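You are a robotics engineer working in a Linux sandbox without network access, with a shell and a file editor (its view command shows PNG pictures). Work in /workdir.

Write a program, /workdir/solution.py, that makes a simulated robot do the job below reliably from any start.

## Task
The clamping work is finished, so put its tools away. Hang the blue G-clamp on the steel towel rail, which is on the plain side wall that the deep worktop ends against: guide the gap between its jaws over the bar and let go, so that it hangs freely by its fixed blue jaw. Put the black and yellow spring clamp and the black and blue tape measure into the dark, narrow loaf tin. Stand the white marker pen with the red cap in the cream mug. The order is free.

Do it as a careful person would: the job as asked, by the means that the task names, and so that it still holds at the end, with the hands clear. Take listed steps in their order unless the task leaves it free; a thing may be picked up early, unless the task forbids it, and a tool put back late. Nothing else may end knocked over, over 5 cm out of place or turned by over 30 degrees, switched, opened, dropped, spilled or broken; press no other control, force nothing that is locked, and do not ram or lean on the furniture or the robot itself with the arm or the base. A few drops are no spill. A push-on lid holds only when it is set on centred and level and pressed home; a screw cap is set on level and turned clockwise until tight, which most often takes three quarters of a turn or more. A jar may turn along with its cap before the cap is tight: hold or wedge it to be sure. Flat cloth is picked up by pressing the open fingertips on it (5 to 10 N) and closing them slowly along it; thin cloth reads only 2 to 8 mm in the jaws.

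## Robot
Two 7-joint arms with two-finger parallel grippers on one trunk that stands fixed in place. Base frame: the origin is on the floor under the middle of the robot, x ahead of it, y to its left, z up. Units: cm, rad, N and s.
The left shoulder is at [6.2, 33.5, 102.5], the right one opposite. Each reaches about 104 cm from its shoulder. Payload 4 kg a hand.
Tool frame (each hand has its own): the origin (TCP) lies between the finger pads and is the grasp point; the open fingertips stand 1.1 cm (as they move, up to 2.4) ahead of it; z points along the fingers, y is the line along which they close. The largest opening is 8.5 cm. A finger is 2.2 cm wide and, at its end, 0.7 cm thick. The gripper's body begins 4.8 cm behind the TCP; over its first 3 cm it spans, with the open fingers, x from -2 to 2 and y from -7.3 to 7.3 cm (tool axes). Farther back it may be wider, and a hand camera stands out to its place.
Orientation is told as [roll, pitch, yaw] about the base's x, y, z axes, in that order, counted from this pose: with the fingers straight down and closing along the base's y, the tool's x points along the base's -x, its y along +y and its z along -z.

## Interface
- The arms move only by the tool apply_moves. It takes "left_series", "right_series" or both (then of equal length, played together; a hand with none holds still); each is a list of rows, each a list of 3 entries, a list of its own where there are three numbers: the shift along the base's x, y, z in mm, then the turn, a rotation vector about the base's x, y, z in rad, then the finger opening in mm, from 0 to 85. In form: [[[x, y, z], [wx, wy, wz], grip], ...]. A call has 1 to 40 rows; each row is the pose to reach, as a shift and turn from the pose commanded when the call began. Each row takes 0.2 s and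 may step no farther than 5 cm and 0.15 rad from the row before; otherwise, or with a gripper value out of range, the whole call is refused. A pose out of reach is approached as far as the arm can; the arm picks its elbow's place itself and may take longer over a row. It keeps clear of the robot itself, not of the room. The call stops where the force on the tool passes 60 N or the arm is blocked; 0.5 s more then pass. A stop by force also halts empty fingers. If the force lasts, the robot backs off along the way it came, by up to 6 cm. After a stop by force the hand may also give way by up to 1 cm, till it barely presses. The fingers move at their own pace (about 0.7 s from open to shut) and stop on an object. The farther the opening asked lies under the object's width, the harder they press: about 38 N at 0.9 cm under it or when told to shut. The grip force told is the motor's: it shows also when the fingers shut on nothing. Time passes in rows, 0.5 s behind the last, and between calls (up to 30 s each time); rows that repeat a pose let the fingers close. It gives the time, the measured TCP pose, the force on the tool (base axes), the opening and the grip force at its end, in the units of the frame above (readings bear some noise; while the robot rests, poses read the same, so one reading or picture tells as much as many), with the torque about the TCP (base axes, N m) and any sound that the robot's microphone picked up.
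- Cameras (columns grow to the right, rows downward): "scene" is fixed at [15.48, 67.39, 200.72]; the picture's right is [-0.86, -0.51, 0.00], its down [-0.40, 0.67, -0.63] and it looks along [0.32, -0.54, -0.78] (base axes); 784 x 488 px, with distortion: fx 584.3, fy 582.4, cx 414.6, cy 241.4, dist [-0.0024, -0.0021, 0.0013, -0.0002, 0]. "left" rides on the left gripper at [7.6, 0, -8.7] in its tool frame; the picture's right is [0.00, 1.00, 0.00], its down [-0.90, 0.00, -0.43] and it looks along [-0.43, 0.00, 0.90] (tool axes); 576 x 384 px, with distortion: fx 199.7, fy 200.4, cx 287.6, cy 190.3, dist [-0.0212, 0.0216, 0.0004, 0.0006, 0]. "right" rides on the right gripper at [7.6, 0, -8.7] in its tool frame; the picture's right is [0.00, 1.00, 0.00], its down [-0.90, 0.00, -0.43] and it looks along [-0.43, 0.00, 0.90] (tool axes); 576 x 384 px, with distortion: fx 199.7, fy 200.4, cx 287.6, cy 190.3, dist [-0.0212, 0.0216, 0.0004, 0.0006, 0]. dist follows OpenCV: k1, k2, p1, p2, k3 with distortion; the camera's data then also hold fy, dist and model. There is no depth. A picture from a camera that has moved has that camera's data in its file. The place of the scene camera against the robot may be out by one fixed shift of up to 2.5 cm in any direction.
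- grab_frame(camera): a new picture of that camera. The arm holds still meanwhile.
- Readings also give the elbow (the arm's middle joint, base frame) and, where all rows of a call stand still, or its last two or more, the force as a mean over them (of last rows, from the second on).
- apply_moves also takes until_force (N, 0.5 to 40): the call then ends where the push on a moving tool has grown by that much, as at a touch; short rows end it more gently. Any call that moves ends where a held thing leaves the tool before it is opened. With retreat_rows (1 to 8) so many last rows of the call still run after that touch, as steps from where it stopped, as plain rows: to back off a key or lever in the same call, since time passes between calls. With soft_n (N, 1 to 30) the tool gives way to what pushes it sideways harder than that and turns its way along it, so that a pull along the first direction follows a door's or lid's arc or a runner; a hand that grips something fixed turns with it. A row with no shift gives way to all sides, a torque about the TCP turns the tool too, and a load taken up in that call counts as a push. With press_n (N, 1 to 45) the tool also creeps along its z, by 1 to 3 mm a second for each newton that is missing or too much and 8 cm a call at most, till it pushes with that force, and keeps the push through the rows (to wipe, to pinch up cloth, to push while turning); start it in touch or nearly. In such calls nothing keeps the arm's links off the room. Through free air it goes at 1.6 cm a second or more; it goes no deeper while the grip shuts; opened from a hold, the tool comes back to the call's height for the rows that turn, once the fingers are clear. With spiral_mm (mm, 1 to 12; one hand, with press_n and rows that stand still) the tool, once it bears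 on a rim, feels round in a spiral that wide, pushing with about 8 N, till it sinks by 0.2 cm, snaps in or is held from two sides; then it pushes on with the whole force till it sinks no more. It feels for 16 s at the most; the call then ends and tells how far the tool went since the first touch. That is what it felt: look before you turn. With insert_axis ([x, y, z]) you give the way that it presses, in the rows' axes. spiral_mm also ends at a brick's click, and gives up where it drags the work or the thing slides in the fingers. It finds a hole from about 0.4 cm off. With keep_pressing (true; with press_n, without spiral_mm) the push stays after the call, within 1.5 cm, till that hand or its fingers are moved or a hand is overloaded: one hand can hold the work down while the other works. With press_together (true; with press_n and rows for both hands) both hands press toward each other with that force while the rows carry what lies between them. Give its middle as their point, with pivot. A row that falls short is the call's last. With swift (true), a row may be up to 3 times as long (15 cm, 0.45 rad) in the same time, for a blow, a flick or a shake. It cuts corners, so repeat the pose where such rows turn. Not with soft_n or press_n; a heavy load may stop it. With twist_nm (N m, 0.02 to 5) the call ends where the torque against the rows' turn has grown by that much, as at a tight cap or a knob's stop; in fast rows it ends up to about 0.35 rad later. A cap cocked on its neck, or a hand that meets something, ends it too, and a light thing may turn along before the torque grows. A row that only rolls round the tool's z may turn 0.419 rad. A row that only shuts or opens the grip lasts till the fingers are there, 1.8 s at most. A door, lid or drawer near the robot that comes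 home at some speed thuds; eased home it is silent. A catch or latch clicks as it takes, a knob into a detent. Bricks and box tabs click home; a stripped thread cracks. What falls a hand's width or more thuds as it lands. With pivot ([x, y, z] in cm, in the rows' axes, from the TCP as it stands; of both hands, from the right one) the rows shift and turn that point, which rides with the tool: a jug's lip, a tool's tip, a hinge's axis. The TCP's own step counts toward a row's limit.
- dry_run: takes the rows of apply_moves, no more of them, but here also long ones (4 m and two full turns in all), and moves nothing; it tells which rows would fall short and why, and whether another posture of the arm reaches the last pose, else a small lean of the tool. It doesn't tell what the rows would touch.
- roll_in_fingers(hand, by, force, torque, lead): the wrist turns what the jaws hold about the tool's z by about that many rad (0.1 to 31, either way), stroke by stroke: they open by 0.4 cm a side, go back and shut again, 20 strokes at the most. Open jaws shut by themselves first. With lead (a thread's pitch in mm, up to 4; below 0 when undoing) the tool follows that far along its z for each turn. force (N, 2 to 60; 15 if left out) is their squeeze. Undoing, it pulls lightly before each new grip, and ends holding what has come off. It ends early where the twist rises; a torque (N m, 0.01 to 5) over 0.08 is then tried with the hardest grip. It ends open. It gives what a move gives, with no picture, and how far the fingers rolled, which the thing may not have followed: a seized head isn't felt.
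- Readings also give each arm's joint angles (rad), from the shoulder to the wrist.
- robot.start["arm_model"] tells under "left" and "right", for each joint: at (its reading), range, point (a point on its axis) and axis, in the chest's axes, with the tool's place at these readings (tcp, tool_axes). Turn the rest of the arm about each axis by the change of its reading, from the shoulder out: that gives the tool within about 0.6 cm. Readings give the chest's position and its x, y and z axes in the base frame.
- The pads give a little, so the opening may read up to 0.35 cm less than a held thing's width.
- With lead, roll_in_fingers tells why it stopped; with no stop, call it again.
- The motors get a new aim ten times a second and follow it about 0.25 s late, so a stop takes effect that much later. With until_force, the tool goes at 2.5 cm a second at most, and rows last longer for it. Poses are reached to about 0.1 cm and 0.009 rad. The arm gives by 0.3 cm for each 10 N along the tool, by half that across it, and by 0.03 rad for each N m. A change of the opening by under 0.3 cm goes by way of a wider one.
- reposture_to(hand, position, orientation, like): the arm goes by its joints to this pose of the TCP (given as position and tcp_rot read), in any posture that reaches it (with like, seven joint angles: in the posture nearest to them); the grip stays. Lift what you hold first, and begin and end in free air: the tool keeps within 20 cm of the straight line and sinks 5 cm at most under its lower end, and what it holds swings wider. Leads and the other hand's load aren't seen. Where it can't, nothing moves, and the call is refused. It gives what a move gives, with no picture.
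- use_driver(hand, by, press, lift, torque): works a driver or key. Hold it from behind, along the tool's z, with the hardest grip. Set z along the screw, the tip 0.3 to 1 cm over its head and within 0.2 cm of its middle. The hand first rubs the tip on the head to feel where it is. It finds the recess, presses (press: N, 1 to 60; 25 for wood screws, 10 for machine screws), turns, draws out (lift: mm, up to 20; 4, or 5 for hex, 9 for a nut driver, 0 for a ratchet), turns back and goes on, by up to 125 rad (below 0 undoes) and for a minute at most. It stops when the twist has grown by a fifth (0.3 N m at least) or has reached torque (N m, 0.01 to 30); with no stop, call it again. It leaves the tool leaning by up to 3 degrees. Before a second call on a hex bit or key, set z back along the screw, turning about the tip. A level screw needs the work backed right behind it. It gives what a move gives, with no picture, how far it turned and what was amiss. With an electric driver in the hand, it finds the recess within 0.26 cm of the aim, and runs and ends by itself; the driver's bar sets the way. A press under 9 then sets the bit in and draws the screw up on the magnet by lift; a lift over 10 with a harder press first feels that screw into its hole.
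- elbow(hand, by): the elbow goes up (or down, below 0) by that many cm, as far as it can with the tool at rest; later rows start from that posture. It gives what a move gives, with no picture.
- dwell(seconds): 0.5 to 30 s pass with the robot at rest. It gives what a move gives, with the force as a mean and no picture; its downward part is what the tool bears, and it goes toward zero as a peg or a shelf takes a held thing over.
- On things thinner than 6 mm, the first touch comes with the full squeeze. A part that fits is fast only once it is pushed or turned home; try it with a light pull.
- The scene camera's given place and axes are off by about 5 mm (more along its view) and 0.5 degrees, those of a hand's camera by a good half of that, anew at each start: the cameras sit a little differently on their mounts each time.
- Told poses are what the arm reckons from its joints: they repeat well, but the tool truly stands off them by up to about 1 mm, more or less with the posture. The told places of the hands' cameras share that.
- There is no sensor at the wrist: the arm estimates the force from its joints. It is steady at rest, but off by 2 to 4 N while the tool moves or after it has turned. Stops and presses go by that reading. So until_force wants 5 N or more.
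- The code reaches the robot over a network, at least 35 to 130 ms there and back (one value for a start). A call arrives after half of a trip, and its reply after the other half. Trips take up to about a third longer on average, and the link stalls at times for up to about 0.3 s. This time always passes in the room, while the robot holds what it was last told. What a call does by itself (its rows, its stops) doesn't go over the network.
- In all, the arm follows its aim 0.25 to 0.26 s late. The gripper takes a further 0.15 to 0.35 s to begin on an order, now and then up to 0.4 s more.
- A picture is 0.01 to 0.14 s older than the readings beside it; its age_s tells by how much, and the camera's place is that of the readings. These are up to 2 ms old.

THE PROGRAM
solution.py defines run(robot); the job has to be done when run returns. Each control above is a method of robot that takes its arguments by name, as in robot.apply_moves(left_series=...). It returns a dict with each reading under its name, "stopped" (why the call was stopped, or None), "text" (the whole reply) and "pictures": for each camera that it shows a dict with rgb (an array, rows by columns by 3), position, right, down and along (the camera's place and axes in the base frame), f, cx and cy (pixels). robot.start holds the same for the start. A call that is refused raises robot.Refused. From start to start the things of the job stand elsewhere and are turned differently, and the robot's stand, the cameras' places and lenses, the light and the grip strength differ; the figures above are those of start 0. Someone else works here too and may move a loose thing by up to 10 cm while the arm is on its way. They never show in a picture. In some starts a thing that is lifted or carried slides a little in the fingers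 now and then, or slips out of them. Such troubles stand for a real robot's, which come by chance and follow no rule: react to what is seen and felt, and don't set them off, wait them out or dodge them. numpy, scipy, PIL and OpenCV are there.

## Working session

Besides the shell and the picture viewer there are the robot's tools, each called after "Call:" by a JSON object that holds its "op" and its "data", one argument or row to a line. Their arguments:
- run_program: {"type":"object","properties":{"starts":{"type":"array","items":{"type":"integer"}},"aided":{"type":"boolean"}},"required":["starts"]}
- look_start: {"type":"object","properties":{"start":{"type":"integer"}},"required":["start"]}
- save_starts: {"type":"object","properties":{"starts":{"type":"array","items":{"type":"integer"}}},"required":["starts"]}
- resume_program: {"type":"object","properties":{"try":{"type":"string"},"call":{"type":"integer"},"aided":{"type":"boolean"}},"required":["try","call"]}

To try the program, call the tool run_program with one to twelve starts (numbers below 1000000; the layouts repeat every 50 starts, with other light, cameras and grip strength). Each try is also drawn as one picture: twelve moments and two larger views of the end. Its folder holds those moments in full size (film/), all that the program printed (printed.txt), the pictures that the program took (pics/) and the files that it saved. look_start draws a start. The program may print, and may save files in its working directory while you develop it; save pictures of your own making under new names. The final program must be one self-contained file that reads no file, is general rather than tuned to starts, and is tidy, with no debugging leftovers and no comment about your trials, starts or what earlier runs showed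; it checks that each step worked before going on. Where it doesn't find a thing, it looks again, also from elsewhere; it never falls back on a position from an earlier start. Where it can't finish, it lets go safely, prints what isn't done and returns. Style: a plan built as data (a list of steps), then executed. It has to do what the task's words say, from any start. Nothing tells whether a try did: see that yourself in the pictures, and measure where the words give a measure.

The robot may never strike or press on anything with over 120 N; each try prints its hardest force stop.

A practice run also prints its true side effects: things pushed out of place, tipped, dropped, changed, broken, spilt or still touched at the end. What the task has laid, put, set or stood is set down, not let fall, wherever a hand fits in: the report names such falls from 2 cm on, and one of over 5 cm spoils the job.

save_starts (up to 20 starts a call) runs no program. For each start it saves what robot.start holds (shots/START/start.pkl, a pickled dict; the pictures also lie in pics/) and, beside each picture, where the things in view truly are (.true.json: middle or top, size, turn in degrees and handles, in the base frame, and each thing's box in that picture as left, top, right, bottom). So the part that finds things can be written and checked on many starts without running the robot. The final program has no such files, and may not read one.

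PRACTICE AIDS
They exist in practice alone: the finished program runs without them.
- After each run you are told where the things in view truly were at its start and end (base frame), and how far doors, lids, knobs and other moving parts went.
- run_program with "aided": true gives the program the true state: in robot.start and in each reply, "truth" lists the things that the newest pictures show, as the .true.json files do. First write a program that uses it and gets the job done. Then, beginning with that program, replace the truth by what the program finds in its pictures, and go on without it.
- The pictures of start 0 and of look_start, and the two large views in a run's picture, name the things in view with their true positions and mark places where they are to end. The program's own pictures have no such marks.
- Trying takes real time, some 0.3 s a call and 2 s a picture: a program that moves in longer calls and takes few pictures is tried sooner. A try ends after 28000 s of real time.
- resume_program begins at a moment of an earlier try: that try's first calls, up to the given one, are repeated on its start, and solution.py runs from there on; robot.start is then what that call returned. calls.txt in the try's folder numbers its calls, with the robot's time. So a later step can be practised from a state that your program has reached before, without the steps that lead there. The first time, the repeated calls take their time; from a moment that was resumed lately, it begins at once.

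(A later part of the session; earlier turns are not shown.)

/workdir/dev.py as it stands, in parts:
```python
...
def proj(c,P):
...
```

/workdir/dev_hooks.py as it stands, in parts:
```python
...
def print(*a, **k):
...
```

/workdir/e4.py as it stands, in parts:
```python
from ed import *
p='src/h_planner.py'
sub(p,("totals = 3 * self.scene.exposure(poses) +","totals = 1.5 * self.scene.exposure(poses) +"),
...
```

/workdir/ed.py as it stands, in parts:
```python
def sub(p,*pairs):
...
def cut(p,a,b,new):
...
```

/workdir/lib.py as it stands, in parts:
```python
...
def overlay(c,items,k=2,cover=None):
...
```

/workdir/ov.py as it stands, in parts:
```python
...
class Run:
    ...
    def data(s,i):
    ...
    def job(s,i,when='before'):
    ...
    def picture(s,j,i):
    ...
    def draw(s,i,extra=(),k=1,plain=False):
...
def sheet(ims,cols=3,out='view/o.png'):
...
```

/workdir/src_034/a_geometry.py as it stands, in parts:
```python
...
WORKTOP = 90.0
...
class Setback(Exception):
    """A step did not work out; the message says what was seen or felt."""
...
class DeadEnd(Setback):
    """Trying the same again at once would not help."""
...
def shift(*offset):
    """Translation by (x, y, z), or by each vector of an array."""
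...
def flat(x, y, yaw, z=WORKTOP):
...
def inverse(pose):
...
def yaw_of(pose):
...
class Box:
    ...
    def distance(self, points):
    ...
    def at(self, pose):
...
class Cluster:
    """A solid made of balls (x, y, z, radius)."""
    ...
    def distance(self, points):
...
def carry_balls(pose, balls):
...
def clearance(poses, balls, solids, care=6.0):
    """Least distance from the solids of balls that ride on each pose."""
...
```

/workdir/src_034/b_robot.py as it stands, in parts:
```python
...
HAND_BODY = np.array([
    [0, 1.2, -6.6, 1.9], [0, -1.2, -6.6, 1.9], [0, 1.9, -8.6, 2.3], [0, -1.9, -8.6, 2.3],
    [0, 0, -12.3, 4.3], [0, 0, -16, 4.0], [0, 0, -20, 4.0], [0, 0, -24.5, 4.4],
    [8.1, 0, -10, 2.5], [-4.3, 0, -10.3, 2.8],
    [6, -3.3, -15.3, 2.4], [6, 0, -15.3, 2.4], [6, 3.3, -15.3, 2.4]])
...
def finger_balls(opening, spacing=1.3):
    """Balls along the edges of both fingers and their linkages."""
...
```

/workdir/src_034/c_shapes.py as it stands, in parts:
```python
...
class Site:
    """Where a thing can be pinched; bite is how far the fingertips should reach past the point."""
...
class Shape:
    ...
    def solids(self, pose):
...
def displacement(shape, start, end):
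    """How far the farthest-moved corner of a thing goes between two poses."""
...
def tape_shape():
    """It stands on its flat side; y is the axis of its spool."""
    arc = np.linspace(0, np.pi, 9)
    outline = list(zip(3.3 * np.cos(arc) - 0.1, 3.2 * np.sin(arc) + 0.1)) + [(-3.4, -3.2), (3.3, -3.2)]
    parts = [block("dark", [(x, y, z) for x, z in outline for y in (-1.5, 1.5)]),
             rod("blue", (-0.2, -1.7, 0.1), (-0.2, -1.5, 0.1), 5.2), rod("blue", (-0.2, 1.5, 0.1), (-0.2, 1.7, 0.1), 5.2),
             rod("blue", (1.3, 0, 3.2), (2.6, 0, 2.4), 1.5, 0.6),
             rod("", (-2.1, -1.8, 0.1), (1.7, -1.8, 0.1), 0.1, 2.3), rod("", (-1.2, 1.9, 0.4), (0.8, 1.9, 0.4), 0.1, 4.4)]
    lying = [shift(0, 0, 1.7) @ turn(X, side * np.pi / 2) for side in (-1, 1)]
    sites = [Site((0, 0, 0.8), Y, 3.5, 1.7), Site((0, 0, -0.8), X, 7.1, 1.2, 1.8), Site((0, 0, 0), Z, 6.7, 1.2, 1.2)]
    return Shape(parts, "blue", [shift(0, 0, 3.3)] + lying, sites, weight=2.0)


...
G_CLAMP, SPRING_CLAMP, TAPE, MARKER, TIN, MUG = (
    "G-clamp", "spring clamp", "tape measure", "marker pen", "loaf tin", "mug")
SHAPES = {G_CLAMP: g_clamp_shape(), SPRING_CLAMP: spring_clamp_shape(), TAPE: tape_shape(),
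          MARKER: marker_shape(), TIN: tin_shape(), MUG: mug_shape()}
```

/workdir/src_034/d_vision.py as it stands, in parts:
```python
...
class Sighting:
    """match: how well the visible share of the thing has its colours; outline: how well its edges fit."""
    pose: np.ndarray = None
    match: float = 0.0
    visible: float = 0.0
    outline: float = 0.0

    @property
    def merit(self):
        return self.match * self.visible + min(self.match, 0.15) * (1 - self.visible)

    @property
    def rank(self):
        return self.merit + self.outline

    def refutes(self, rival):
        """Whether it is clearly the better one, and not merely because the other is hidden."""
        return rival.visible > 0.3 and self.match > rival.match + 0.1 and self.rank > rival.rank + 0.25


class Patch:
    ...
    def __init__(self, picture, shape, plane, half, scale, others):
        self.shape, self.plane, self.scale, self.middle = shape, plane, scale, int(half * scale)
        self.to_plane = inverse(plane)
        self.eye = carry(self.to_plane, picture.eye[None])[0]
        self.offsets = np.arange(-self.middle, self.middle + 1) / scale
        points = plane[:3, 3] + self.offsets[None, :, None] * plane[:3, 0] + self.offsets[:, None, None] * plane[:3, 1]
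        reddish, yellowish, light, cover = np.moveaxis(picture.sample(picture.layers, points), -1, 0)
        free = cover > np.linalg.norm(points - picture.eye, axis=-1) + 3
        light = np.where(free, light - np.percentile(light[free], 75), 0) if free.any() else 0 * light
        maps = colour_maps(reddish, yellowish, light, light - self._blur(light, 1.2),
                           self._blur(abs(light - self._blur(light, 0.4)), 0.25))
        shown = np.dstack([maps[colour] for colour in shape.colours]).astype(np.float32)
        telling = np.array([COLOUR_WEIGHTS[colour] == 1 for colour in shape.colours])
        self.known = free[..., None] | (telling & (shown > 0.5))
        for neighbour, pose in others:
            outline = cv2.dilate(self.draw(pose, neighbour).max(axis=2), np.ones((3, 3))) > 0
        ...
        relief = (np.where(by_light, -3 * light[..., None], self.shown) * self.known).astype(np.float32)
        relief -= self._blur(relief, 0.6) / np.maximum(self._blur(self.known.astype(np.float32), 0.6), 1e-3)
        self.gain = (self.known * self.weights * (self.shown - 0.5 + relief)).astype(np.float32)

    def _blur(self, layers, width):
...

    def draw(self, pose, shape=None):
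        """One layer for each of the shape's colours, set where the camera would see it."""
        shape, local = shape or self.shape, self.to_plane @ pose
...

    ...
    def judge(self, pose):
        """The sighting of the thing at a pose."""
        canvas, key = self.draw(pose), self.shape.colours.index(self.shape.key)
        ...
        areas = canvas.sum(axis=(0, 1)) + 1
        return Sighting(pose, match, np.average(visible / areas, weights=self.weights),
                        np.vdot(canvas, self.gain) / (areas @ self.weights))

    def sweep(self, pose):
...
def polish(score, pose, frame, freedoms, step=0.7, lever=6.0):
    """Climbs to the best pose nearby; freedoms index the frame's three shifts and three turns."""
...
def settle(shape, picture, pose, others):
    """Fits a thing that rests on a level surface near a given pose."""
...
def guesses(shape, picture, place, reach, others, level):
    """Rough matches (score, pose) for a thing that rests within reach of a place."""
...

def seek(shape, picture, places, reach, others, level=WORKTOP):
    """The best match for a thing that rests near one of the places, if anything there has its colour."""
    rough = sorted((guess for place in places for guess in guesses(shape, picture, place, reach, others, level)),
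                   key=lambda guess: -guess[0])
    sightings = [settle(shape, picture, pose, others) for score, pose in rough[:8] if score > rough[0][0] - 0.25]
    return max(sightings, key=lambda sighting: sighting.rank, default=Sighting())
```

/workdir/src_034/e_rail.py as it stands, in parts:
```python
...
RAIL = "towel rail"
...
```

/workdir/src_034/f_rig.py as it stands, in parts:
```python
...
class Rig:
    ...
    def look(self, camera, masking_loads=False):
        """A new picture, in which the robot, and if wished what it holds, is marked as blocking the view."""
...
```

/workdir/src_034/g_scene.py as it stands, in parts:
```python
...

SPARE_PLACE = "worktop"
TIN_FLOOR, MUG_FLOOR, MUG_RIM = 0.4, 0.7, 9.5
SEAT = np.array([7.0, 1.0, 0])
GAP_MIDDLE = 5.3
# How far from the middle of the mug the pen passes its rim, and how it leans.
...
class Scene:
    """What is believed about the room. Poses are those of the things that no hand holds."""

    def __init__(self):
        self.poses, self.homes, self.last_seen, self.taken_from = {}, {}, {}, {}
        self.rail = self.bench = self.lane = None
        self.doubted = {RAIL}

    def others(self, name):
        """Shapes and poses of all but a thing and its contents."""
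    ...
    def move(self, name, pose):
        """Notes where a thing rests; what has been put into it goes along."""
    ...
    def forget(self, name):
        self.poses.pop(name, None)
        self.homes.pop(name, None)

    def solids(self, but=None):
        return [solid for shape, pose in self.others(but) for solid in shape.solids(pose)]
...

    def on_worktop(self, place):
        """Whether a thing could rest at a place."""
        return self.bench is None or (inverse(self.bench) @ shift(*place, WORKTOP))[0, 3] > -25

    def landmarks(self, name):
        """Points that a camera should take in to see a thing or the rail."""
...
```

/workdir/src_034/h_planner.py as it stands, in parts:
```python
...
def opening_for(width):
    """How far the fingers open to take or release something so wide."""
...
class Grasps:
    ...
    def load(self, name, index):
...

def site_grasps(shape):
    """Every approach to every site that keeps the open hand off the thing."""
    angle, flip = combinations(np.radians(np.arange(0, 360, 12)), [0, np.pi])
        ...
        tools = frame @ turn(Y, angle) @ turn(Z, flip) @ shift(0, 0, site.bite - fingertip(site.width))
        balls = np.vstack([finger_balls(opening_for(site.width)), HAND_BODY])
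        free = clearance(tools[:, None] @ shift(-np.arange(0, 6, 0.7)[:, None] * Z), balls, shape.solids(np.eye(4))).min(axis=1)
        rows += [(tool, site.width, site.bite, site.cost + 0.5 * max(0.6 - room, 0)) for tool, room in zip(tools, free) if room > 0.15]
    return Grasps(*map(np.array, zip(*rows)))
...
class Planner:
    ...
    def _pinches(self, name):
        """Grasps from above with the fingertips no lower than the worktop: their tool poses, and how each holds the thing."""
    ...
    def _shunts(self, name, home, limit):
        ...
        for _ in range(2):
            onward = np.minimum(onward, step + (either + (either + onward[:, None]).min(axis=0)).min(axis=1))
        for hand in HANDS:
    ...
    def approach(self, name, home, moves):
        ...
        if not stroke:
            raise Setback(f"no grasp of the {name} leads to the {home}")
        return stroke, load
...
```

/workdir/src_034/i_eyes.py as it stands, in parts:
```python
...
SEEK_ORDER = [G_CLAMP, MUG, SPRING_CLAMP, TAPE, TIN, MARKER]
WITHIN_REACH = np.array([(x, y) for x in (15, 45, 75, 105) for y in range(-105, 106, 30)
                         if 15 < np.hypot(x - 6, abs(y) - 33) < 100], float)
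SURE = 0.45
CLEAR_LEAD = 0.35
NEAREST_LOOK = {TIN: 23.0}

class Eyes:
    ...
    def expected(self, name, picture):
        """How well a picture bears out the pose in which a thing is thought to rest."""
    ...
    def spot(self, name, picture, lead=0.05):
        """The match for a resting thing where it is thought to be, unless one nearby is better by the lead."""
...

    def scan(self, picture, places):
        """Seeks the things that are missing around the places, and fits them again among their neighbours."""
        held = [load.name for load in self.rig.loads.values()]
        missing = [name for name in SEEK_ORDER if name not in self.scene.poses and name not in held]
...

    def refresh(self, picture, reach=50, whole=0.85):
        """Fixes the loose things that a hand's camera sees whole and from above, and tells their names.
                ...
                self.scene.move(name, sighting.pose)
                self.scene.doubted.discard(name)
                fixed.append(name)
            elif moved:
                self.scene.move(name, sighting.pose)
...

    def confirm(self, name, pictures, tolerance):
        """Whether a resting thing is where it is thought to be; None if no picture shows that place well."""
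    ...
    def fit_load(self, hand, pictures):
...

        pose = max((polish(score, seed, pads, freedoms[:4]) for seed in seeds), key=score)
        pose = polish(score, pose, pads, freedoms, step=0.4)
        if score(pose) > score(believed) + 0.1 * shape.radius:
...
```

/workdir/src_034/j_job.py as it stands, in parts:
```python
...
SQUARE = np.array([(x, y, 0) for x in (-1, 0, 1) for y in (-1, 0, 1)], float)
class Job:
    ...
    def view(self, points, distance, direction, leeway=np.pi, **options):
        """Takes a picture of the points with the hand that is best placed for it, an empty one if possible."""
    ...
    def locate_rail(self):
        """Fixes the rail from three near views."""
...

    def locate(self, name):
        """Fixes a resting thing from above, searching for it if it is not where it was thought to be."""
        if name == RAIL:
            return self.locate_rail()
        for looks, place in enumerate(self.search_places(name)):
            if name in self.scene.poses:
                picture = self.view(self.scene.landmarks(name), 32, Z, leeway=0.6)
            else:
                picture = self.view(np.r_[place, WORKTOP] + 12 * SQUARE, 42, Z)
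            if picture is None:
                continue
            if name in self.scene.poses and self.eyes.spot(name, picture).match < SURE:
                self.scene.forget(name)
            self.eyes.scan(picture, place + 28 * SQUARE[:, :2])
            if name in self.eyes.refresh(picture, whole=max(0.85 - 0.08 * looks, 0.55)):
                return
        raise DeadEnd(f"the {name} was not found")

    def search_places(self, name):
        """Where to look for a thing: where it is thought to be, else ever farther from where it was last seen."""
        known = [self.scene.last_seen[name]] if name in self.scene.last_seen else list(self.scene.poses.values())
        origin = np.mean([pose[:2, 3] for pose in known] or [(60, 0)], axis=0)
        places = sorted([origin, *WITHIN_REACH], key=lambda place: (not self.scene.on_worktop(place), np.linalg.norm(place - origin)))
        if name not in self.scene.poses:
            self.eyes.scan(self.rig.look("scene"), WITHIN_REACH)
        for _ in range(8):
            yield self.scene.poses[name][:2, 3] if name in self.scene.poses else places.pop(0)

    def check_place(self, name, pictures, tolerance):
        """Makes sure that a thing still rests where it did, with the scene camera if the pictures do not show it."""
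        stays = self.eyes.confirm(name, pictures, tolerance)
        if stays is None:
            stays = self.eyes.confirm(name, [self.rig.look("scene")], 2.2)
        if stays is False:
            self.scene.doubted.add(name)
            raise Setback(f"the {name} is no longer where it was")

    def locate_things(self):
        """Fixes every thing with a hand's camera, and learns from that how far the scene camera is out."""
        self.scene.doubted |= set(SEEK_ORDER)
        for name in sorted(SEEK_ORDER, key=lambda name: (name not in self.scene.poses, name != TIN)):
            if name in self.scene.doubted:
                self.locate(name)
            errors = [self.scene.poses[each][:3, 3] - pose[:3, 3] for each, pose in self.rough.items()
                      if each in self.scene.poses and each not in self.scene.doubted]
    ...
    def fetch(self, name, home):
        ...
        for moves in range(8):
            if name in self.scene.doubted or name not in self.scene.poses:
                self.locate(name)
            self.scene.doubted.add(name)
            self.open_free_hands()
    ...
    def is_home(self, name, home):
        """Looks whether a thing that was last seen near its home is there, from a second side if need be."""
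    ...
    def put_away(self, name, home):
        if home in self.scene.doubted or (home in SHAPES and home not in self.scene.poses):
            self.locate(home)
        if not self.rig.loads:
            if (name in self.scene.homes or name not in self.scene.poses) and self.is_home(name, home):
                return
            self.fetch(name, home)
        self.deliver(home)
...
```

```bash
cd /workdir; cat > tq.py <<'EOF'
from ov import *
f=lambda s:'%s m%.2f v%.2f o%.2f'%(None if s.pose is None else (s.pose[:3,3].round(1),int(np.degrees(yaw_of(s.pose)))),s.match,s.visible,s.outline)
R=Run('034_start208'); j=R.job(1); p=R.picture(j,1)
T=flat(28.6,45.9,np.radians(-177),WORKTOP)@SHAPES[TAPE].rests[0]
s=settle(SHAPES[TAPE],p,T,j.eyes.others(TAPE)); print(f(s)); print(f(seek(SHAPES[TAPE],p,WITHIN_REACH,16,j.eyes.others(TAPE))))
c=R.data(1); u,v=proj(c,s.pose[None,:3,3])[0].astype(int)
a=overlay(c,[(TAPE,s.pose,(0,255,0))],6)[6*(v-32):6*(v+32),6*(u-48):6*(u+48)]; b=overlay(c,[],6)[6*(v-32):6*(v+32),6*(u-48):6*(u+48)]
Q=Run('034_start216'); TT=flat(74,25,np.pi/2,WORKTOP)
sheet([a,b]+[Q.draw(i,[(TIN,TT,(255,0,0))]) for i in (13,14,15)]+[Q.draw(15,plain=True)],3)
EOF
python tq.py
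```

```text
(array([28.4, 45.8, 93.3]), -174) m0.43 v0.99 o0.68
(array([28.4, 45.8, 93.3]), -174) m0.43 v0.99 o0.67
```

View /workdir/view/o.png

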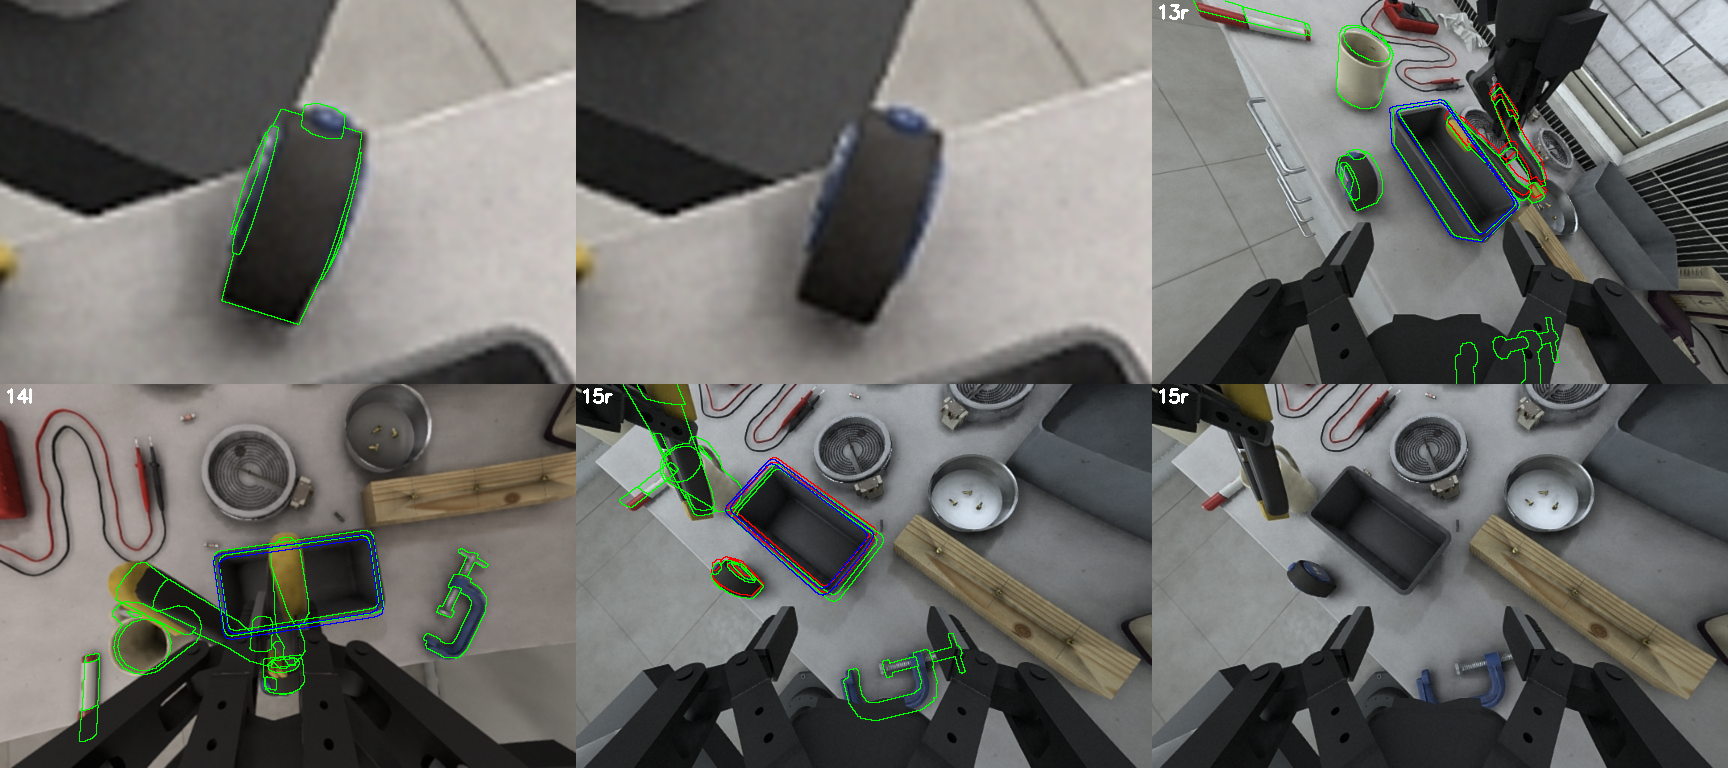

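```bash
cd /workdir; grep -n "def unit" -A4 src/a_geometry.py; grep -n "def clearance" -A22 src/a_geometry.py; grep -n "def finger_balls" -A16 src/b_robot.py; grep -n "HAND_BODY =" -B2 -A8 src/b_robot.py; grep -n "last_seen" src/*.py | cut -c1-170; grep -n "class .*Setback\|class Setback" -A2 src/*.py
```

```text
44:def unit(v):
45-    v = np.asarray(v, float)
46-    return v / (np.linalg.norm(v, axis=-1, keepdims=True) + 1e-12)
47-
48-
195:def clearance(poses, balls, solids, care=6.0):
196-    """Least distance from the solids of balls that ride on each pose."""
197-    return gap(carry(poses, balls[:, :3]), balls[:, 3], solids, care)
198-
199-
200-def hidden(eyes, points, balls):
201-    """For each eye and each of its points, whether a ball lies in the line of sight."""
202-    lines = points - eyes[:, None]
203-    lengths, rays = np.linalg.norm(lines, axis=-1), unit(lines)
204-    blocked = np.zeros(lengths.shape, bool)
205-    for *centre, radius in balls:
206-        offsets = (centre - eyes)[:, None]
207-        along, distance = (rays * offsets).sum(axis=-1), np.linalg.norm(offsets, axis=-1)
208-        blocked |= (distance > radius + 2) & (along > 0) & (along < lengths) & (distance ** 2 - along ** 2 < radius ** 2)
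209-    return blocked
27:def finger_balls(opening, spacing=1.3):
28-    """Balls along the edges of both fingers and their linkages."""
29-    tip, knuckle, crank = finger_joints(opening)
30-    outlines = [(1.1, 0.0, [tip - [0, 3.7], tip]),
31-                (1.1, 0.0, [tip + [0.7, 0], tip + [0.7, -0.3]]),
32-                (0.6, 0.55, [tip + [0.8, -1.2], tip + [0.8, -4.0]]),
33-                (1.1, 0.65, [tip + [1.3, -4.5], knuckle]),
34-                (1.3, 0.7, [knuckle, crank])]
35-    return np.vstack([beads([[sx * half, sy * y, z] for y, z in line], radius, spacing)
36-                      for half, radius, line in outlines for sx in (-1, 1) for sy in (-1, 1)])
37-
38-
39-def hand_balls(opening):
40-    """A few generous balls around the whole hand."""
41-    tip, knuckle, crank = finger_joints(opening)
42-    line = [tip + [0.4, -0.8], tip + [0.8, -3.8], knuckle - [0.5, 0], crank]
43-    return np.vstack([beads([[0, side * y, z] for y, z in line], 1.4, 1.9) for side in (-1, 1)] + [HAND_BODY])
4-
5-CAMERA_IN_TOOL = np.array([[0, -0.903, -0.43, 7.6], [1, 0, 0, 0], [0, -0.43, 0.903, -8.7], [0, 0, 0, 1]])
6:HAND_BODY = np.array([
7-    [0, 1.2, -6.6, 1.9], [0, -1.2, -6.6, 1.9], [0, 1.9, -8.6, 2.3], [0, -1.9, -8.6, 2.3],
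8-    [0, 0, -12.3, 4.3], [0, 0, -16, 4.0], [0, 0, -20, 4.0], [0, 0, -24.5, 4.4],
9-    [8.1, 0, -10, 2.5], [-4.3, 0, -10.3, 2.8],
10-    [6, -3.3, -15.3, 2.4], [6, 0, -15.3, 2.4], [6, 3.3, -15.3, 2.4]])
11-TRUNK = [Box(shift(4.5, 0, 71), (13, 47, 3)), Box(shift(-4, 0, 112), (3, 3, 40)), Box(shift(-3, 0, 155), (7, 13, 9))]
12-WIDE_OPEN = 8.5
13-
14-
src/g_scene.py:28:        self.poses, self.homes, self.last_seen, self.taken_from = {}, {}, {}, {}
src/g_scene.py:43:        self.poses[name] = self.last_seen[name] = pose
src/g_scene.py:55:        resting = [pose[:3, 3] for pose in {**self.last_seen, **self.taken_from}.values() if pose[2, 3] < WORKTOP + 4]
src/j_job.py:35:                    self.scene.last_seen[setback.name] = setback.pose
src/j_job.py:154:        known = [self.scene.last_seen[name]] if name in self.scene.last_seen else list(self.scene.poses.values())
src/j_job.py:348:        self.scene.poses[name] = self.scene.last_seen[name] = self.rig.held(hand)
src/j_job.py:361:        if name in self.scene.last_seen and cdist([self.scene.last_seen[name][:2, 3]], self.scene.landmarks(home)[:, :2]).min() < 11:
src/a_geometry.py:22:class Setback(Exception):
src/a_geometry.py-23-    """A step did not work out; the message says what was seen or felt."""
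src/a_geometry.py-24-
--
src/a_geometry.py:26:class Refusal(Setback):
src/a_geometry.py-27-    """The robot would not make a move."""
src/a_geometry.py-28-
--
src/a_geometry.py:30:class Blocked(Setback):
src/a_geometry.py-31-    """An arm could not get where it was to go."""
src/a_geometry.py-32-
--
src/a_geometry.py:34:class DeadEnd(Setback):
src/a_geometry.py-35-    """Trying the same again at once would not help."""
src/a_geometry.py-36-
--
src/f_rig.py:13:class Dropped(Setback):
src/f_rig.py-14-    def __init__(self, name, pose):
src/f_rig.py-15-        super().__init__(f"the {name} left the fingers")
```

```bash
cd /workdir; python - <<'EOF'
from ed import *
sub('src/d_vision.py',
('''    def refutes(self, rival):''','''    @property
    def likeness(self):
        """How good the match is, however much of the thing shows."""
        return self.match + self.outline / max(self.visible, 0.5)

    def refutes(self, rival):'''),
('''        relief -= self._blur(relief, 0.6) / np.maximum(self._blur(self.known.astype(np.float32), 0.6), 1e-3)
        self.gain = (self.known * self.weights * (self.shown - 0.5 + relief)).astype(np.float32)
''','''        relief -= self._known_mean(relief, 0.6)
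        by_contrast = [colour in ("steel", "white") for colour in shape.colours]
        usual = np.maximum(self._known_mean(self.shown, 2.5) * by_contrast, 0.5) if any(by_contrast) else 0.5
        self.gain = (self.known * self.weights * (self.shown - usual + relief)).astype(np.float32)
'''),
('''    def draw(self, pose, shape=None):''','''    def _known_mean(self, layers, width):
        return self._blur(layers, width) / np.maximum(self._blur(self.known.astype(np.float32), width), 1e-3)

    def draw(self, pose, shape=None):'''),
('''        """The sighting of the thing at a pose."""''','''        """The sighting of the thing at a pose. A crisp outline makes up for some of the colour that an edge-on view lacks."""'''),
('''        return Sighting(pose, match, np.average(visible / areas, weights=self.weights),
                        np.vdot(canvas, self.gain) / (areas @ self.weights))
''','''        outline = np.vdot(canvas, self.gain) / (areas @ self.weights)
        return Sighting(pose, np.clip(outline, match, 1.5 * abs(match)), np.average(visible / areas, weights=self.weights), outline)
'''),
('''def seek(shape, picture, places, reach, others, level=WORKTOP):
    """The best match for a thing that rests near one of the places, if anything there has its colour."""
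    rough = sorted((guess for place in places for guess in guesses(shape, picture, place, reach, others, level)),
                   key=lambda guess: -guess[0])
''','''def seek(shape, picture, places, reach, others, level=WORKTOP, allowed=lambda place: True):
    """The best match for a thing that rests near one of the places, if anything there has its colour."""
    rough = [guess for place in places for guess in guesses(shape, picture, place, reach, others, level)]
    rough = sorted((guess for guess in rough if allowed(guess[1][:2, 3])), key=lambda guess: -guess[0])
'''))
sub('src/d_vision.py',('np.clip(outline, match, 1.5 * abs(match))','max(match, min(outline, 1.5 * match))'))
sub('src/g_scene.py',
('''        self.doubted = {RAIL}
''','''        self.doubted, self.unproven = {RAIL}, set()
'''),
('''    """What is believed about the room. Poses are those of the things that no hand holds."""
''','''    """What is believed about the room. Poses are those of the things that no hand holds.

    A doubted thing needs a new look before it is relied on; an unproven one may yet turn out to be something else.
    """
'''),
('''        self.poses[name] = self.last_seen[name] = pose

''','''        self.poses[name] = pose
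        if name not in self.unproven:
            self.last_seen[name] = pose

    def find(self, name, pose):
        """Notes a sighting of a missing thing, which is unproven unless the thing was last seen near there."""
        self.doubted.add(name)
        if not self.is_familiar(name, pose[:2, 3]):
            self.unproven.add(name)
        self.move(name, pose)

    def prove(self, name):
        self.unproven.discard(name)
        self.doubted.discard(name)
        self.last_seen[name] = self.poses[name]

    def is_familiar(self, name, place):
        return name in self.last_seen and np.linalg.norm(self.last_seen[name][:2, 3] - place) < 20

    def lies_in(self, name, home):
        """Whether a thing that is thought to rest on the worktop is within the walls of its home."""
        return home in SHAPES and SHAPES[home].parts[0].box.at(self.poses[home]).distance(self.poses[name][:3, 3] + Z) < 0

'''),
('''        self.homes.pop(name, None)
''','''        self.homes.pop(name, None)
        self.unproven.discard(name)
'''),
('{**self.last_seen, **self.taken_from}','{**self.poses, **self.taken_from}'),
('''        """Whether a thing could rest at a place."""
        return self.bench is None or (inverse(self.bench) @ shift(*place, WORKTOP))[0, 3] > -25
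''','''        """Whether a thing could rest at a place that an arm can get at."""
        near = np.hypot(place[0] - 6, abs(place[1]) - 33) < 110
        return near and (self.bench is None or (inverse(self.bench) @ shift(*place, WORKTOP))[0, 3] > -16)

    def search_places(self, name):
        """Where to look for a missing thing, beginning where it was last seen or else among the other things."""
        known = [self.last_seen[name]] if name in self.last_seen else list(self.poses.values())
        origin = np.mean([pose[:2, 3] for pose in known] or [(60, 0)], axis=0)
        return sorted([origin, *WITHIN_REACH], key=lambda place: (not self.on_worktop(place), np.linalg.norm(place - origin)))
'''),
('''SPARE_PLACE = "worktop"
''','''SPARE_PLACE = "worktop"
WITHIN_REACH = np.array([(x, y) for x in (15, 45, 75, 105) for y in range(-105, 106, 30)
                         if 15 < np.hypot(x - 6, abs(y) - 33) < 100], float)
'''))
sub('src/i_eyes.py',
('''WITHIN_REACH = np.array([(x, y) for x in (15, 45, 75, 105) for y in range(-105, 106, 30)
                         if 15 < np.hypot(x - 6, abs(y) - 33) < 100], float)
SURE = 0.45
''','''SURE = 0.45
LIKELY, UNMISTAKABLE = 0.92, 1.22
'''),
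('''                self.scene.doubted.discard(name)
                fixed.append(name)
''','''                if name not in self.scene.unproven or sighting.likeness > UNMISTAKABLE:
                    self.scene.prove(name)
                fixed.append(name)
'''),
('''    def confirm(self, name, pictures, tolerance):''','''    def is_genuine(self, name, pictures):
        """Whether views from different sides agree on what rests at a place, as they would not for a look-alike."""
        shape, pose = SHAPES[name], self.scene.poses[name]
        sightings = [settle(shape, picture, pose, self.others(name)) for picture in pictures]
        sightings = [each if displacement(shape, pose, each.pose) < 3 else self.expected(name, picture)
                     for each, picture in zip(sightings, pictures)]
        return np.mean([each.likeness for each in sightings if each.visible > 0.5] or [0]) > LIKELY

    def confirm(self, name, pictures, tolerance):'''),
('''        pose = max((polish(score, seed, pads, freedoms[:4]) for seed in seeds), key=score)
''','''        fits = np.array([polish(score, seed, pads, freedoms[:4]) for seed in seeds] + [believed])
        room = clearance(fits, shape.balls, [self.rig.cluster_of_hand(hand)])
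        pose = max(fits[room > min(room[-1], 0) - 1.5], key=score)
'''))
cut('src/i_eyes.py','    def scan(self','    def refresh(','''    def scan(self, picture, places, decoys=()):
        """Seeks the things that are missing around the places, and fits them again among their neighbours."""
        def allowed(place):
            return self.scene.on_worktop(place) and all(np.linalg.norm(place - decoy) > 7 for decoy in decoys)

        held = [load.name for load in self.rig.loads.values()]
        missing = [name for name in SEEK_ORDER if name not in self.scene.poses and name not in held]
        for name in missing * 2:
            if name in self.scene.poses:
                sighting = settle(SHAPES[name], picture, self.scene.poses[name], self.others(name))
            else:
                sighting = seek(SHAPES[name], picture, places, 16, self.others(name), allowed=allowed)
            if sighting.merit > SURE:
                self.scene.find(name, sighting.pose)

''')
sub('src/i_eyes.py',("[self.rig.cluster_of_hand(hand)]","[Cluster(carry_balls(tool, HAND_BODY))]"))
cut('src/j_job.py','    def locate(self, name):','    def check_place(','''    def locate(self, name):
        """Fixes a resting thing from above, searching for it if it is not where it was thought to be."""
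        if name == RAIL:
            return self.locate_rail()
        places, decoys, afresh = self.scene.search_places(name), [], True
        for looks in range(12):
            if afresh and name not in self.scene.poses:
                self.eyes.scan(self.rig.look("scene"), WITHIN_REACH, decoys)
            place = self.scene.poses[name][:2, 3] if name in self.scene.poses else places.pop(0)
            unproven = name in self.scene.unproven
            if self.look_down(name, place, decoys, whole=max(0.85 - 0.08 * looks, 0.55)):
                return
            afresh = unproven and name not in self.scene.poses
            if afresh:
                decoys.append(place)
        raise DeadEnd(f"the {name} was not found")

    def look_down(self, name, place, decoys, whole):
        """Looks for a thing at a place and around it, and tells whether that fixed it; a weak likeness is checked from the side."""
        if name in self.scene.poses:
            picture = self.view(self.scene.landmarks(name), 32, Z, leeway=0.6)
            if picture is None or self.eyes.spot(name, picture).match < SURE:
                self.scene.forget(name)
        else:
            picture = self.view(np.r_[place, WORKTOP] + 12 * SQUARE, 42, Z)
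        if picture is None:
            return False
        self.eyes.scan(picture, place + 28 * SQUARE[:, :2], decoys)
        if name not in self.eyes.refresh(picture, whole=whole):
            return False
        if name in self.scene.unproven:
            pose = self.scene.poses[name]
            side = pose[:3, 1] * [1, 1, 0] * -np.sign(pose[:2, 1] @ pose[:2, 3])
            if not self.eyes.is_genuine(name, [picture, self.view(self.scene.landmarks(name), 32, side + Z, leeway=0.5) or picture]):
                decoys.append(pose[:2, 3])
                self.scene.forget(name)
                return False
        self.scene.prove(name)
        return True

''')
sub('src/j_job.py',
('''            if (name in self.scene.homes or name not in self.scene.poses) and self.is_home(name, home):
                return
''','''            resting = name in self.scene.poses and name not in self.scene.homes and not self.scene.lies_in(name, home)
            if not resting and self.is_home(name, home):
                return
'''),
('''        self.scene.doubted |= set(SEEK_ORDER)
''',''))
sub('src/h_planner.py',
('(either + (either + onward[:, None]).min(axis=0)).min(axis=1))','(either + (either + onward[:, None]).min(axis=0, initial=np.inf)).min(axis=1))'),
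('raise Setback(f"no grasp of the','raise DeadEnd(f"no grasp of the'))
EOF
grep -n "class Cluster" -A22 src/a_geometry.py; grep -n "class Box" -A32 src/a_geometry.py; grep -n "^def gap" -A16 src/a_geometry.py
```

```text
170:class Cluster:
171-    """A solid made of balls (x, y, z, radius)."""
172-    balls: np.ndarray
173-
174-    def distance(self, points):
175-        return (cdist(points.reshape(-1, 3), self.balls[:, :3]) - self.balls[:, 3]).min(axis=1).reshape(points.shape[:-1])
176-
177-
178-def carry_balls(pose, balls):
179-    return np.c_[carry(pose, balls[:, :3]), balls[:, 3]]
180-
181-
182-def gap(centres, radii, solids, care=6.0):
183-    """Least distance of each set of balls from the solids, as far as it is under care."""
184-    sets = centres.reshape((-1,) + centres.shape[-2:])
185-    middles = sets.mean(axis=1)
186-    spans = (np.linalg.norm(sets - middles[:, None], axis=-1) + radii).max(axis=1)
187-    least = np.full(len(sets), care)
188-    for solid in solids:
189-        near = solid.distance(middles) - spans < least
190-        if near.any():
191-            least[near] = np.minimum(least[near], (solid.distance(sets[near]) - radii).min(axis=-1))
192-    return least.reshape(centres.shape[:-2])
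151:class Box:
152-    """A solid box, or a cylinder along its x if it is round."""
153-    pose: np.ndarray
154-    half: tuple
155-    round: bool = False
156-
157-    def distance(self, points):
158-        x, y, z = np.moveaxis(abs((points - self.pose[:3, 3]) @ self.pose[:3, :3]), -1, 0)
159-        if self.round:
160-            y, z = np.sqrt(y * y + z * z), -99.0
161-        x, y, z = x - self.half[0], y - self.half[1], z - self.half[2]
162-        outside = np.sqrt(np.maximum(x, 0) ** 2 + np.maximum(y, 0) ** 2 + np.maximum(z, 0) ** 2)
163-        return outside + np.minimum(np.maximum(np.maximum(x, y), z), 0)
164-
165-    def at(self, pose):
166-        return Box(pose @ self.pose, self.half, self.round)
167-
168-
169-@dataclass
170-class Cluster:
171-    """A solid made of balls (x, y, z, radius)."""
172-    balls: np.ndarray
173-
174-    def distance(self, points):
175-        return (cdist(points.reshape(-1, 3), self.balls[:, :3]) - self.balls[:, 3]).min(axis=1).reshape(points.shape[:-1])
176-
177-
178-def carry_balls(pose, balls):
179-    return np.c_[carry(pose, balls[:, :3]), balls[:, 3]]
180-
181-
182-def gap(centres, radii, solids, care=6.0):
183-    """Least distance of each set of balls from the solids, as far as it is under care."""
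182:def gap(centres, radii, solids, care=6.0):
183-    """Least distance of each set of balls from the solids, as far as it is under care."""
184-    sets = centres.reshape((-1,) + centres.shape[-2:])
185-    middles = sets.mean(axis=1)
186-    spans = (np.linalg.norm(sets - middles[:, None], axis=-1) + radii).max(axis=1)
187-    least = np.full(len(sets), care)
188-    for solid in solids:
189-        near = solid.distance(middles) - spans < least
190-        if near.any():
191-            least[near] = np.minimum(least[near], (solid.distance(sets[near]) - radii).min(axis=-1))
192-    return least.reshape(centres.shape[:-2])
193-
194-
195-def clearance(poses, balls, solids, care=6.0):
196-    """Least distance from the solids of balls that ride on each pose."""
197-    return gap(carry(poses, balls[:, :3]), balls[:, 3], solids, care)
198-
```

```bash
cd /workdir; python - <<'EOF'
from ed import *
cut('src/j_job.py','    def locate(self, name):','    def check_place(','''    def locate(self, name):
        """Fixes a resting thing from above, searching for it if it is not where it was thought to be."""
        if name == RAIL:
            return self.locate_rail()
        self.scene.decoys, places = [], self.scene.search_places(name)
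        for looks in range(12):
            if name not in self.scene.poses and (looks == 0 or self.scene.decoys):
                self.eyes.scan(self.rig.look("scene"), WITHIN_REACH)
            if name in self.scene.poses:
                place, picture = self.scene.poses[name][:2, 3], self.view(self.scene.landmarks(name), 32, Z, leeway=0.6)
                if picture is None or self.eyes.spot(name, picture).match < SURE:
                    self.scene.forget(name)
            else:
                place = places.pop(0)
                picture = self.view(np.r_[place, WORKTOP] + 12 * SQUARE, 42, Z)
            if picture:
                self.eyes.scan(picture, place + 28 * SQUARE[:, :2])
                if name in self.eyes.refresh(picture, whole=max(0.85 - 0.08 * looks, 0.55)) and self.identify(name, picture):
                    return
        raise DeadEnd(f"the {name} was not found")

    def identify(self, name, picture):
        """Whether what a picture shows from above is the thing; if that is unproven, a look from the side decides."""
        if name in self.scene.unproven:
            pose = self.scene.poses[name]
            side = pose[:3, 1] * [1, 1, 0] * -np.sign(pose[:2, 1] @ pose[:2, 3])
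            if self.eyes.is_genuine(name, [picture, self.view(self.scene.landmarks(name), 32, side + Z, leeway=0.5) or picture]):
                self.scene.prove(name)
            else:
                self.scene.forget(name)
        return name in self.scene.poses

''')
sub('src/j_job.py',('''            if name in self.scene.doubted:
                self.locate(name)
            errors''','''            self.make_sure_of(name)
            errors'''),
('''            if name in self.scene.doubted or name not in self.scene.poses:
                self.locate(name)
''','''            self.make_sure_of(name)
'''),
('''        if home in self.scene.doubted or (home in SHAPES and home not in self.scene.poses):
            self.locate(home)
''','''        self.make_sure_of(home)
'''),
('''    def check_place(''','''    def make_sure_of(self, name):
        if name in self.scene.doubted or (name in SHAPES and name not in self.scene.poses):
            self.locate(name)

    def check_place('''))
sub('src/g_scene.py',
('''        self.doubted, self.unproven = {RAIL}, set()
''','''        self.doubted, self.unproven, self.decoys = {RAIL}, set(), []
'''),
('''        self.poses.pop(name, None)
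        self.homes.pop(name, None)
        self.unproven.discard(name)
''','''        """Takes a thing for missing; if it was unproven, its place is taken for that of a look-alike."""
        if name in self.unproven:
            self.unproven.remove(name)
            self.decoys.append(self.poses[name][:2, 3])
        self.poses.pop(name, None)
        self.homes.pop(name, None)
'''),
('''    def on_worktop(self, place):
        """Whether a thing could rest at a place that an arm can get at."""
        near = np.hypot(place[0] - 6, abs(place[1]) - 33) < 110
        return near and (self.bench is None or (inverse(self.bench) @ shift(*place, WORKTOP))[0, 3] > -16)
''','''    def is_plausible(self, place):
        """Whether a place is on the worktop, within reach and not taken by a look-alike."""
        if np.hypot(place[0] - 6, abs(place[1]) - 33) > 110 or any(np.linalg.norm(place - decoy) < 7 for decoy in self.decoys):
            return False
        return self.bench is None or (inverse(self.bench) @ shift(*place, WORKTOP))[0, 3] > -16
'''),('not self.on_worktop(place)','not self.is_plausible(place)'))
cut('src/i_eyes.py','    def scan(self','        held = [load.name','''    def scan(self, picture, places):
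        """Seeks the things that are missing around the places, and fits them again among their neighbours."""
''')
sub('src/i_eyes.py',('allowed=allowed','allowed=self.scene.is_plausible'))
sub('src/c_shapes.py',('''    sites = [Site((0, 0, 0.8), Y, 3.5, 1.7), Site((0, 0, -0.8), X, 7.1, 1.2, 1.8), Site((0, 0, 0), Z, 6.7, 1.2, 1.2)]
''','''    sites = [Site((0, 0, 0.8), Y, 3.5, 1.7), Site((0, 0, 1.8), Y, 3.5, 1.5, 0.8),
             Site((0, 0, -0.8), X, 7.1, 1.2, 1.8), Site((0, 0, 0), Z, 6.7, 1.2, 1.2)]
'''))
sub('src/h_planner.py',
('''def site_grasps(shape):
    """Every approach to every site that keeps the open hand off the thing."""''','''def room_to_enter(shape, tools, width):
    """How far the hand keeps off a thing as it comes in to each grasp, opened for a width."""
    balls = np.vstack([finger_balls(opening_for(width)), HAND_BODY])
    return clearance(tools[:, None] @ shift(-np.arange(0, 6, 0.7)[:, None] * Z), balls, shape.solids(np.eye(4)), 1.0).min(axis=1)


def site_grasps(shape):
    """Every approach to every site that keeps the open hand off the thing."""'''),
('''        balls = np.vstack([finger_balls(opening_for(site.width)), HAND_BODY])
        free = clearance(tools[:, None] @ shift(-np.arange(0, 6, 0.7)[:, None] * Z), balls, shape.solids(np.eye(4))).min(axis=1)
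''','''        free = room_to_enter(shape, tools, site.width)
'''))
EOF
./build.sh dev; cat tp1.py; cat > tq.py <<'EOF'
from ov import *
R=Run('034_start218'); j=R.job(16); P=j.scene.poses
for n in (TAPE,MARKER,G_CLAMP):
    tools,g=j.planner._pinches(n); t0=time.time(); room=np.zeros(len(tools)); true=inverse(P[n])@tools
    for w in np.unique(g.widths): room[g.widths==w]=room_to_enter(SHAPES[n],true[g.widths==w],w)
    roll=np.round(np.degrees(np.arcsin(abs(tools[:,2,1])))/6)*6
    print(n,len(tools),'%.2fs'%(time.time()-t0))
    for w in np.unique(g.widths): print('  w',w,[(int(r),np.percentile(room[(g.widths==w)&(roll==r)],[0,50,100]).round(2).tolist()) for r in np.unique(roll[g.widths==w])])
EOF
python tq.py
```

```text
2562 solution.py
from lib import *
import warnings; warnings.simplefilter("ignore")
class Fake:
    Refused=RuntimeError
    def __init__(s,d): s.start=d
def setq(rig,h,q,w=None):
    P=rig.arms[h].chain(q)[2]; rig.readings[h+'_joint angles']=q; rig.readings[h+'_position']=P[:3,3]
    rig.readings[h+'_tcp_rot']=Rotation.from_matrix((P@FINGERS_DOWN)[:3,:3]).as_euler('xyz')
    if w is not None: rig.readings[h+'_gripper_width']=w
def lean(P): return int(round(np.degrees(np.arccos(np.clip(-P[2,2],-1,1)))))
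def desc(G):
    g=inverse(G.pose); p=g[:3,3]+g[:3,2]*1.5; return '(%.1f,%.0f %s)'%(p[0],p[1],'xyz'[abs(g[:3,1]).argmax()])
def trial(s,jit=0,seed=0,only=None):
    d,T=load(s); rig=Rig(Fake(d)); sc=Scene(); rng=np.random.default_rng(seed)
    sc.poses={n:true_pose(n,T) for n in SHAPES if true_pose(n,T) is not None}
    if MUG not in sc.poses: sc.poses[MUG]=sc.poses[TIN]@shift(-25,-8,0) if (sc.poses[TIN]@shift(-25,0,0))[1,3]>sc.poses[TIN][1,3] else sc.poses[TIN]@shift(25,8,0)
    for n in (only or []):
        if jit: a=rng.uniform(0,7); sc.poses[n]=shift(sc.poses[n][:3,3]+jit*np.array([np.cos(a),np.sin(a),0]))@turn(Z,rng.uniform(0,7))@shift(-sc.poses[n][:3,3])@sc.poses[n]
    sc.taken_from=dict(sc.poses); sc.last_seen=dict(sc.poses); sc.set_rail(true_pose('towel rail',T)); pl=Planner(rig,sc); out=[]; notes=[]
    def go(st):
        o=other(st.hand)
        r=pl.route(st.hand,st.posture)
        if r is None: raise Setback('route')
        if st.hand in rig.loads and rig.loads[st.hand].name==G_CLAMP:
            W=np.concatenate([np.linspace(a,b,15) for a,b in zip(r,r[1:])]); P=rig.arms[st.hand].chain(W)[2]@rig.loads[st.hand].pose
            N=EASY_SQUEEZE*np.sqrt(pl._present_grasp(st.hand).strain(SHAPES[G_CLAMP],P)); off=sc.exposure(P)>.5; D=-rig.arms[st.hand].chain(W)[2][:,2,2]; notes.append('N%d/%d,d%.1f,M%.1f'%(N.max(),N[off].max(initial=0),D[off].max(initial=0),np.sqrt(rig.arms[st.hand].overload(*rig.arms[st.hand].chain(W)[:2],7.).max())))
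        setq(rig,st.hand,st.posture); return len(r)-2
    for h in HANDS: go(pl.parked[h])
    for n,home in ((G_CLAMP,RAIL),(SPRING_CLAMP,TIN),(TAPE,TIN),(MARKER,MUG)):
        if only and n not in only: continue
        t0=time.time(); txt=n[:2]+':'
        if only==[G_CLAMP]: [sc.poses.pop(m,None) for m in (SPRING_CLAMP,TAPE,MARKER)]
        try:
            k=0; st,G=pl.approach(n,home,k)
            while G is None:
                M=st.keys[-2]@inverse(st.keys[2]); M[2,3]=0; k+=1
                txt+='%s%s(w%.1f l%d c%.1f %dcm %ddeg) '%('DRAG' if st.width<0 else 'TURN',st.hand[0],st.width,lean(st.keys[2]),st.cost,apart(M@sc.poses[n],sc.poses[n])[0],np.degrees(yaw_of(M))); sc.poses[n]=M@sc.poses[n]
                if k>5: raise Setback('loop')
                st,G=pl.approach(n,home,k)
            h=st.hand; v=go(st)
            txt+='%s%s l%d r%d c%.1f'%(h[0].upper(),desc(G),lean(st.keys[2]),np.degrees(abs(np.arcsin(st.keys[2][2,1]))),st.cost)+(' rear%d'%np.degrees(apart(st.keys[2],st.keys[6])[1]+.01)).replace(' rear0','')
            q=st.posture
            for K in st.keys: q=rig.arms[h].follow(q,K,8)[0]
            rig.loads[h]=G; txt+=' b%.2f'%G.bite; setq(rig,h,q,st.width); del sc.poses[n]
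            for k in range(3):
                st=pl.place(h,home); lim=st.cost if st else np.inf
                ho=pl.handover(h,home,lim,k==1) if lim>HANDOVER_COST+1.5 and k<2 else None
                if not ho: break
                v+=go(ho[0]); setq(rig,other(h),rig.joints(other(h)),ho[1].opening); v+=go(ho[1]); del rig.loads[h]; setq(rig,h,rig.arms[h].follow(ho[0].posture,ho[0].keys[1])[0]); g=h; h=other(h)
                rig.loads[h]=ho[2]; setq(rig,h,rig.arms[h].follow(ho[1].posture,ho[1].keys[1])[0],ho[1].width); v+=go(pl.parked[g]); txt+=' >%s%s e%.1f'%(h[0].upper(),desc(ho[2]),sc.exposure(ho[1].keys[1]@ho[2].pose))+'(%d,%d)'%tuple((inverse(sc.bench)@ho[1].keys[1]@ho[2].pose)[[0,2],3])
            if st is None: raise Setback('no place')
            v+=go(st); P=st.keys[3]@rig.loads[h].pose; sc.poses[n]=P; sc.homes[n]=home; del rig.loads[h]
            txt+=' put l%d c%.1f'%(lean(st.keys[3]),st.cost)+(' z%.1f'%(P[2,3]-90) if home==TIN else ' sk%d'%np.degrees(wrap(yaw_of(inverse(sc.rail)@P@turn(Z,np.pi/2))-np.pi/2)) if home==RAIL else '')
            if home==TIN: sc.poses[n]=flat(P[0,3],P[1,3],yaw_of(P),90.4)@SHAPES[n].rests[0]
            v+=go(pl.parked[h]); txt+=' v%d'%v
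        except Setback as e: txt+=' FAIL '+str(e); rig.loads.clear(); [setq(rig,h,pl.parked[h].posture) for h in HANDS]
        out.append(txt+' %.0fs'%(time.time()-t0))
    print(s,*out,' '.join(notes),sep=' | ',flush=True)
if __name__=='__main__':
    only=[n for n in SHAPES if n[:2] in os.environ.get('ONLY','')]
    for s in map(int,sys.argv[1:]): trial(s,only=only,jit=float(os.environ.get('JIT',0)),seed=s+100*int(os.environ.get('SEED',0)))
tape measure 442 0.11s
  w 3.5 [(0, [0.8, 0.8, 0.8]), (6, [0.6, 0.62, 0.74]), (12, [0.37, 0.47, 0.59]), (18, [0.12, 0.27, 0.4]), (24, [-0.04, 0.04, 0.25])]
  w 7.1 [(0, [0.78, 0.85, 0.85]), (6, [0.44, 0.54, 0.63]), (12, [0.08, 0.17, 0.27]), (18, [-0.18, -0.14, -0.06])]
marker pen 330 0.06s
  w 1.8 [(0, [0.99, 1.0, 1.0]), (6, [1.0, 1.0, 1.0]), (12, [1.0, 1.0, 1.0]), (18, [1.0, 1.0, 1.0])]
G-clamp 442 0.14s
  w 2.2 [(0, [0.6, 0.93, 0.93]), (6, [0.19, 0.88, 1.0]), (12, [0.7, 0.93, 0.94]), (18, [0.92, 0.92, 0.92])]
  w 2.3 [(0, [0.19, 0.6, 0.7]), (6, [0.03, 0.57, 0.68]), (12, [-0.13, 0.54, 0.74]), (18, [0.13, 0.6, 0.76])]
  w 7.7 [(0, [0.08, 0.33, 0.36]), (6, [0.23, 0.38, 0.38])]
```

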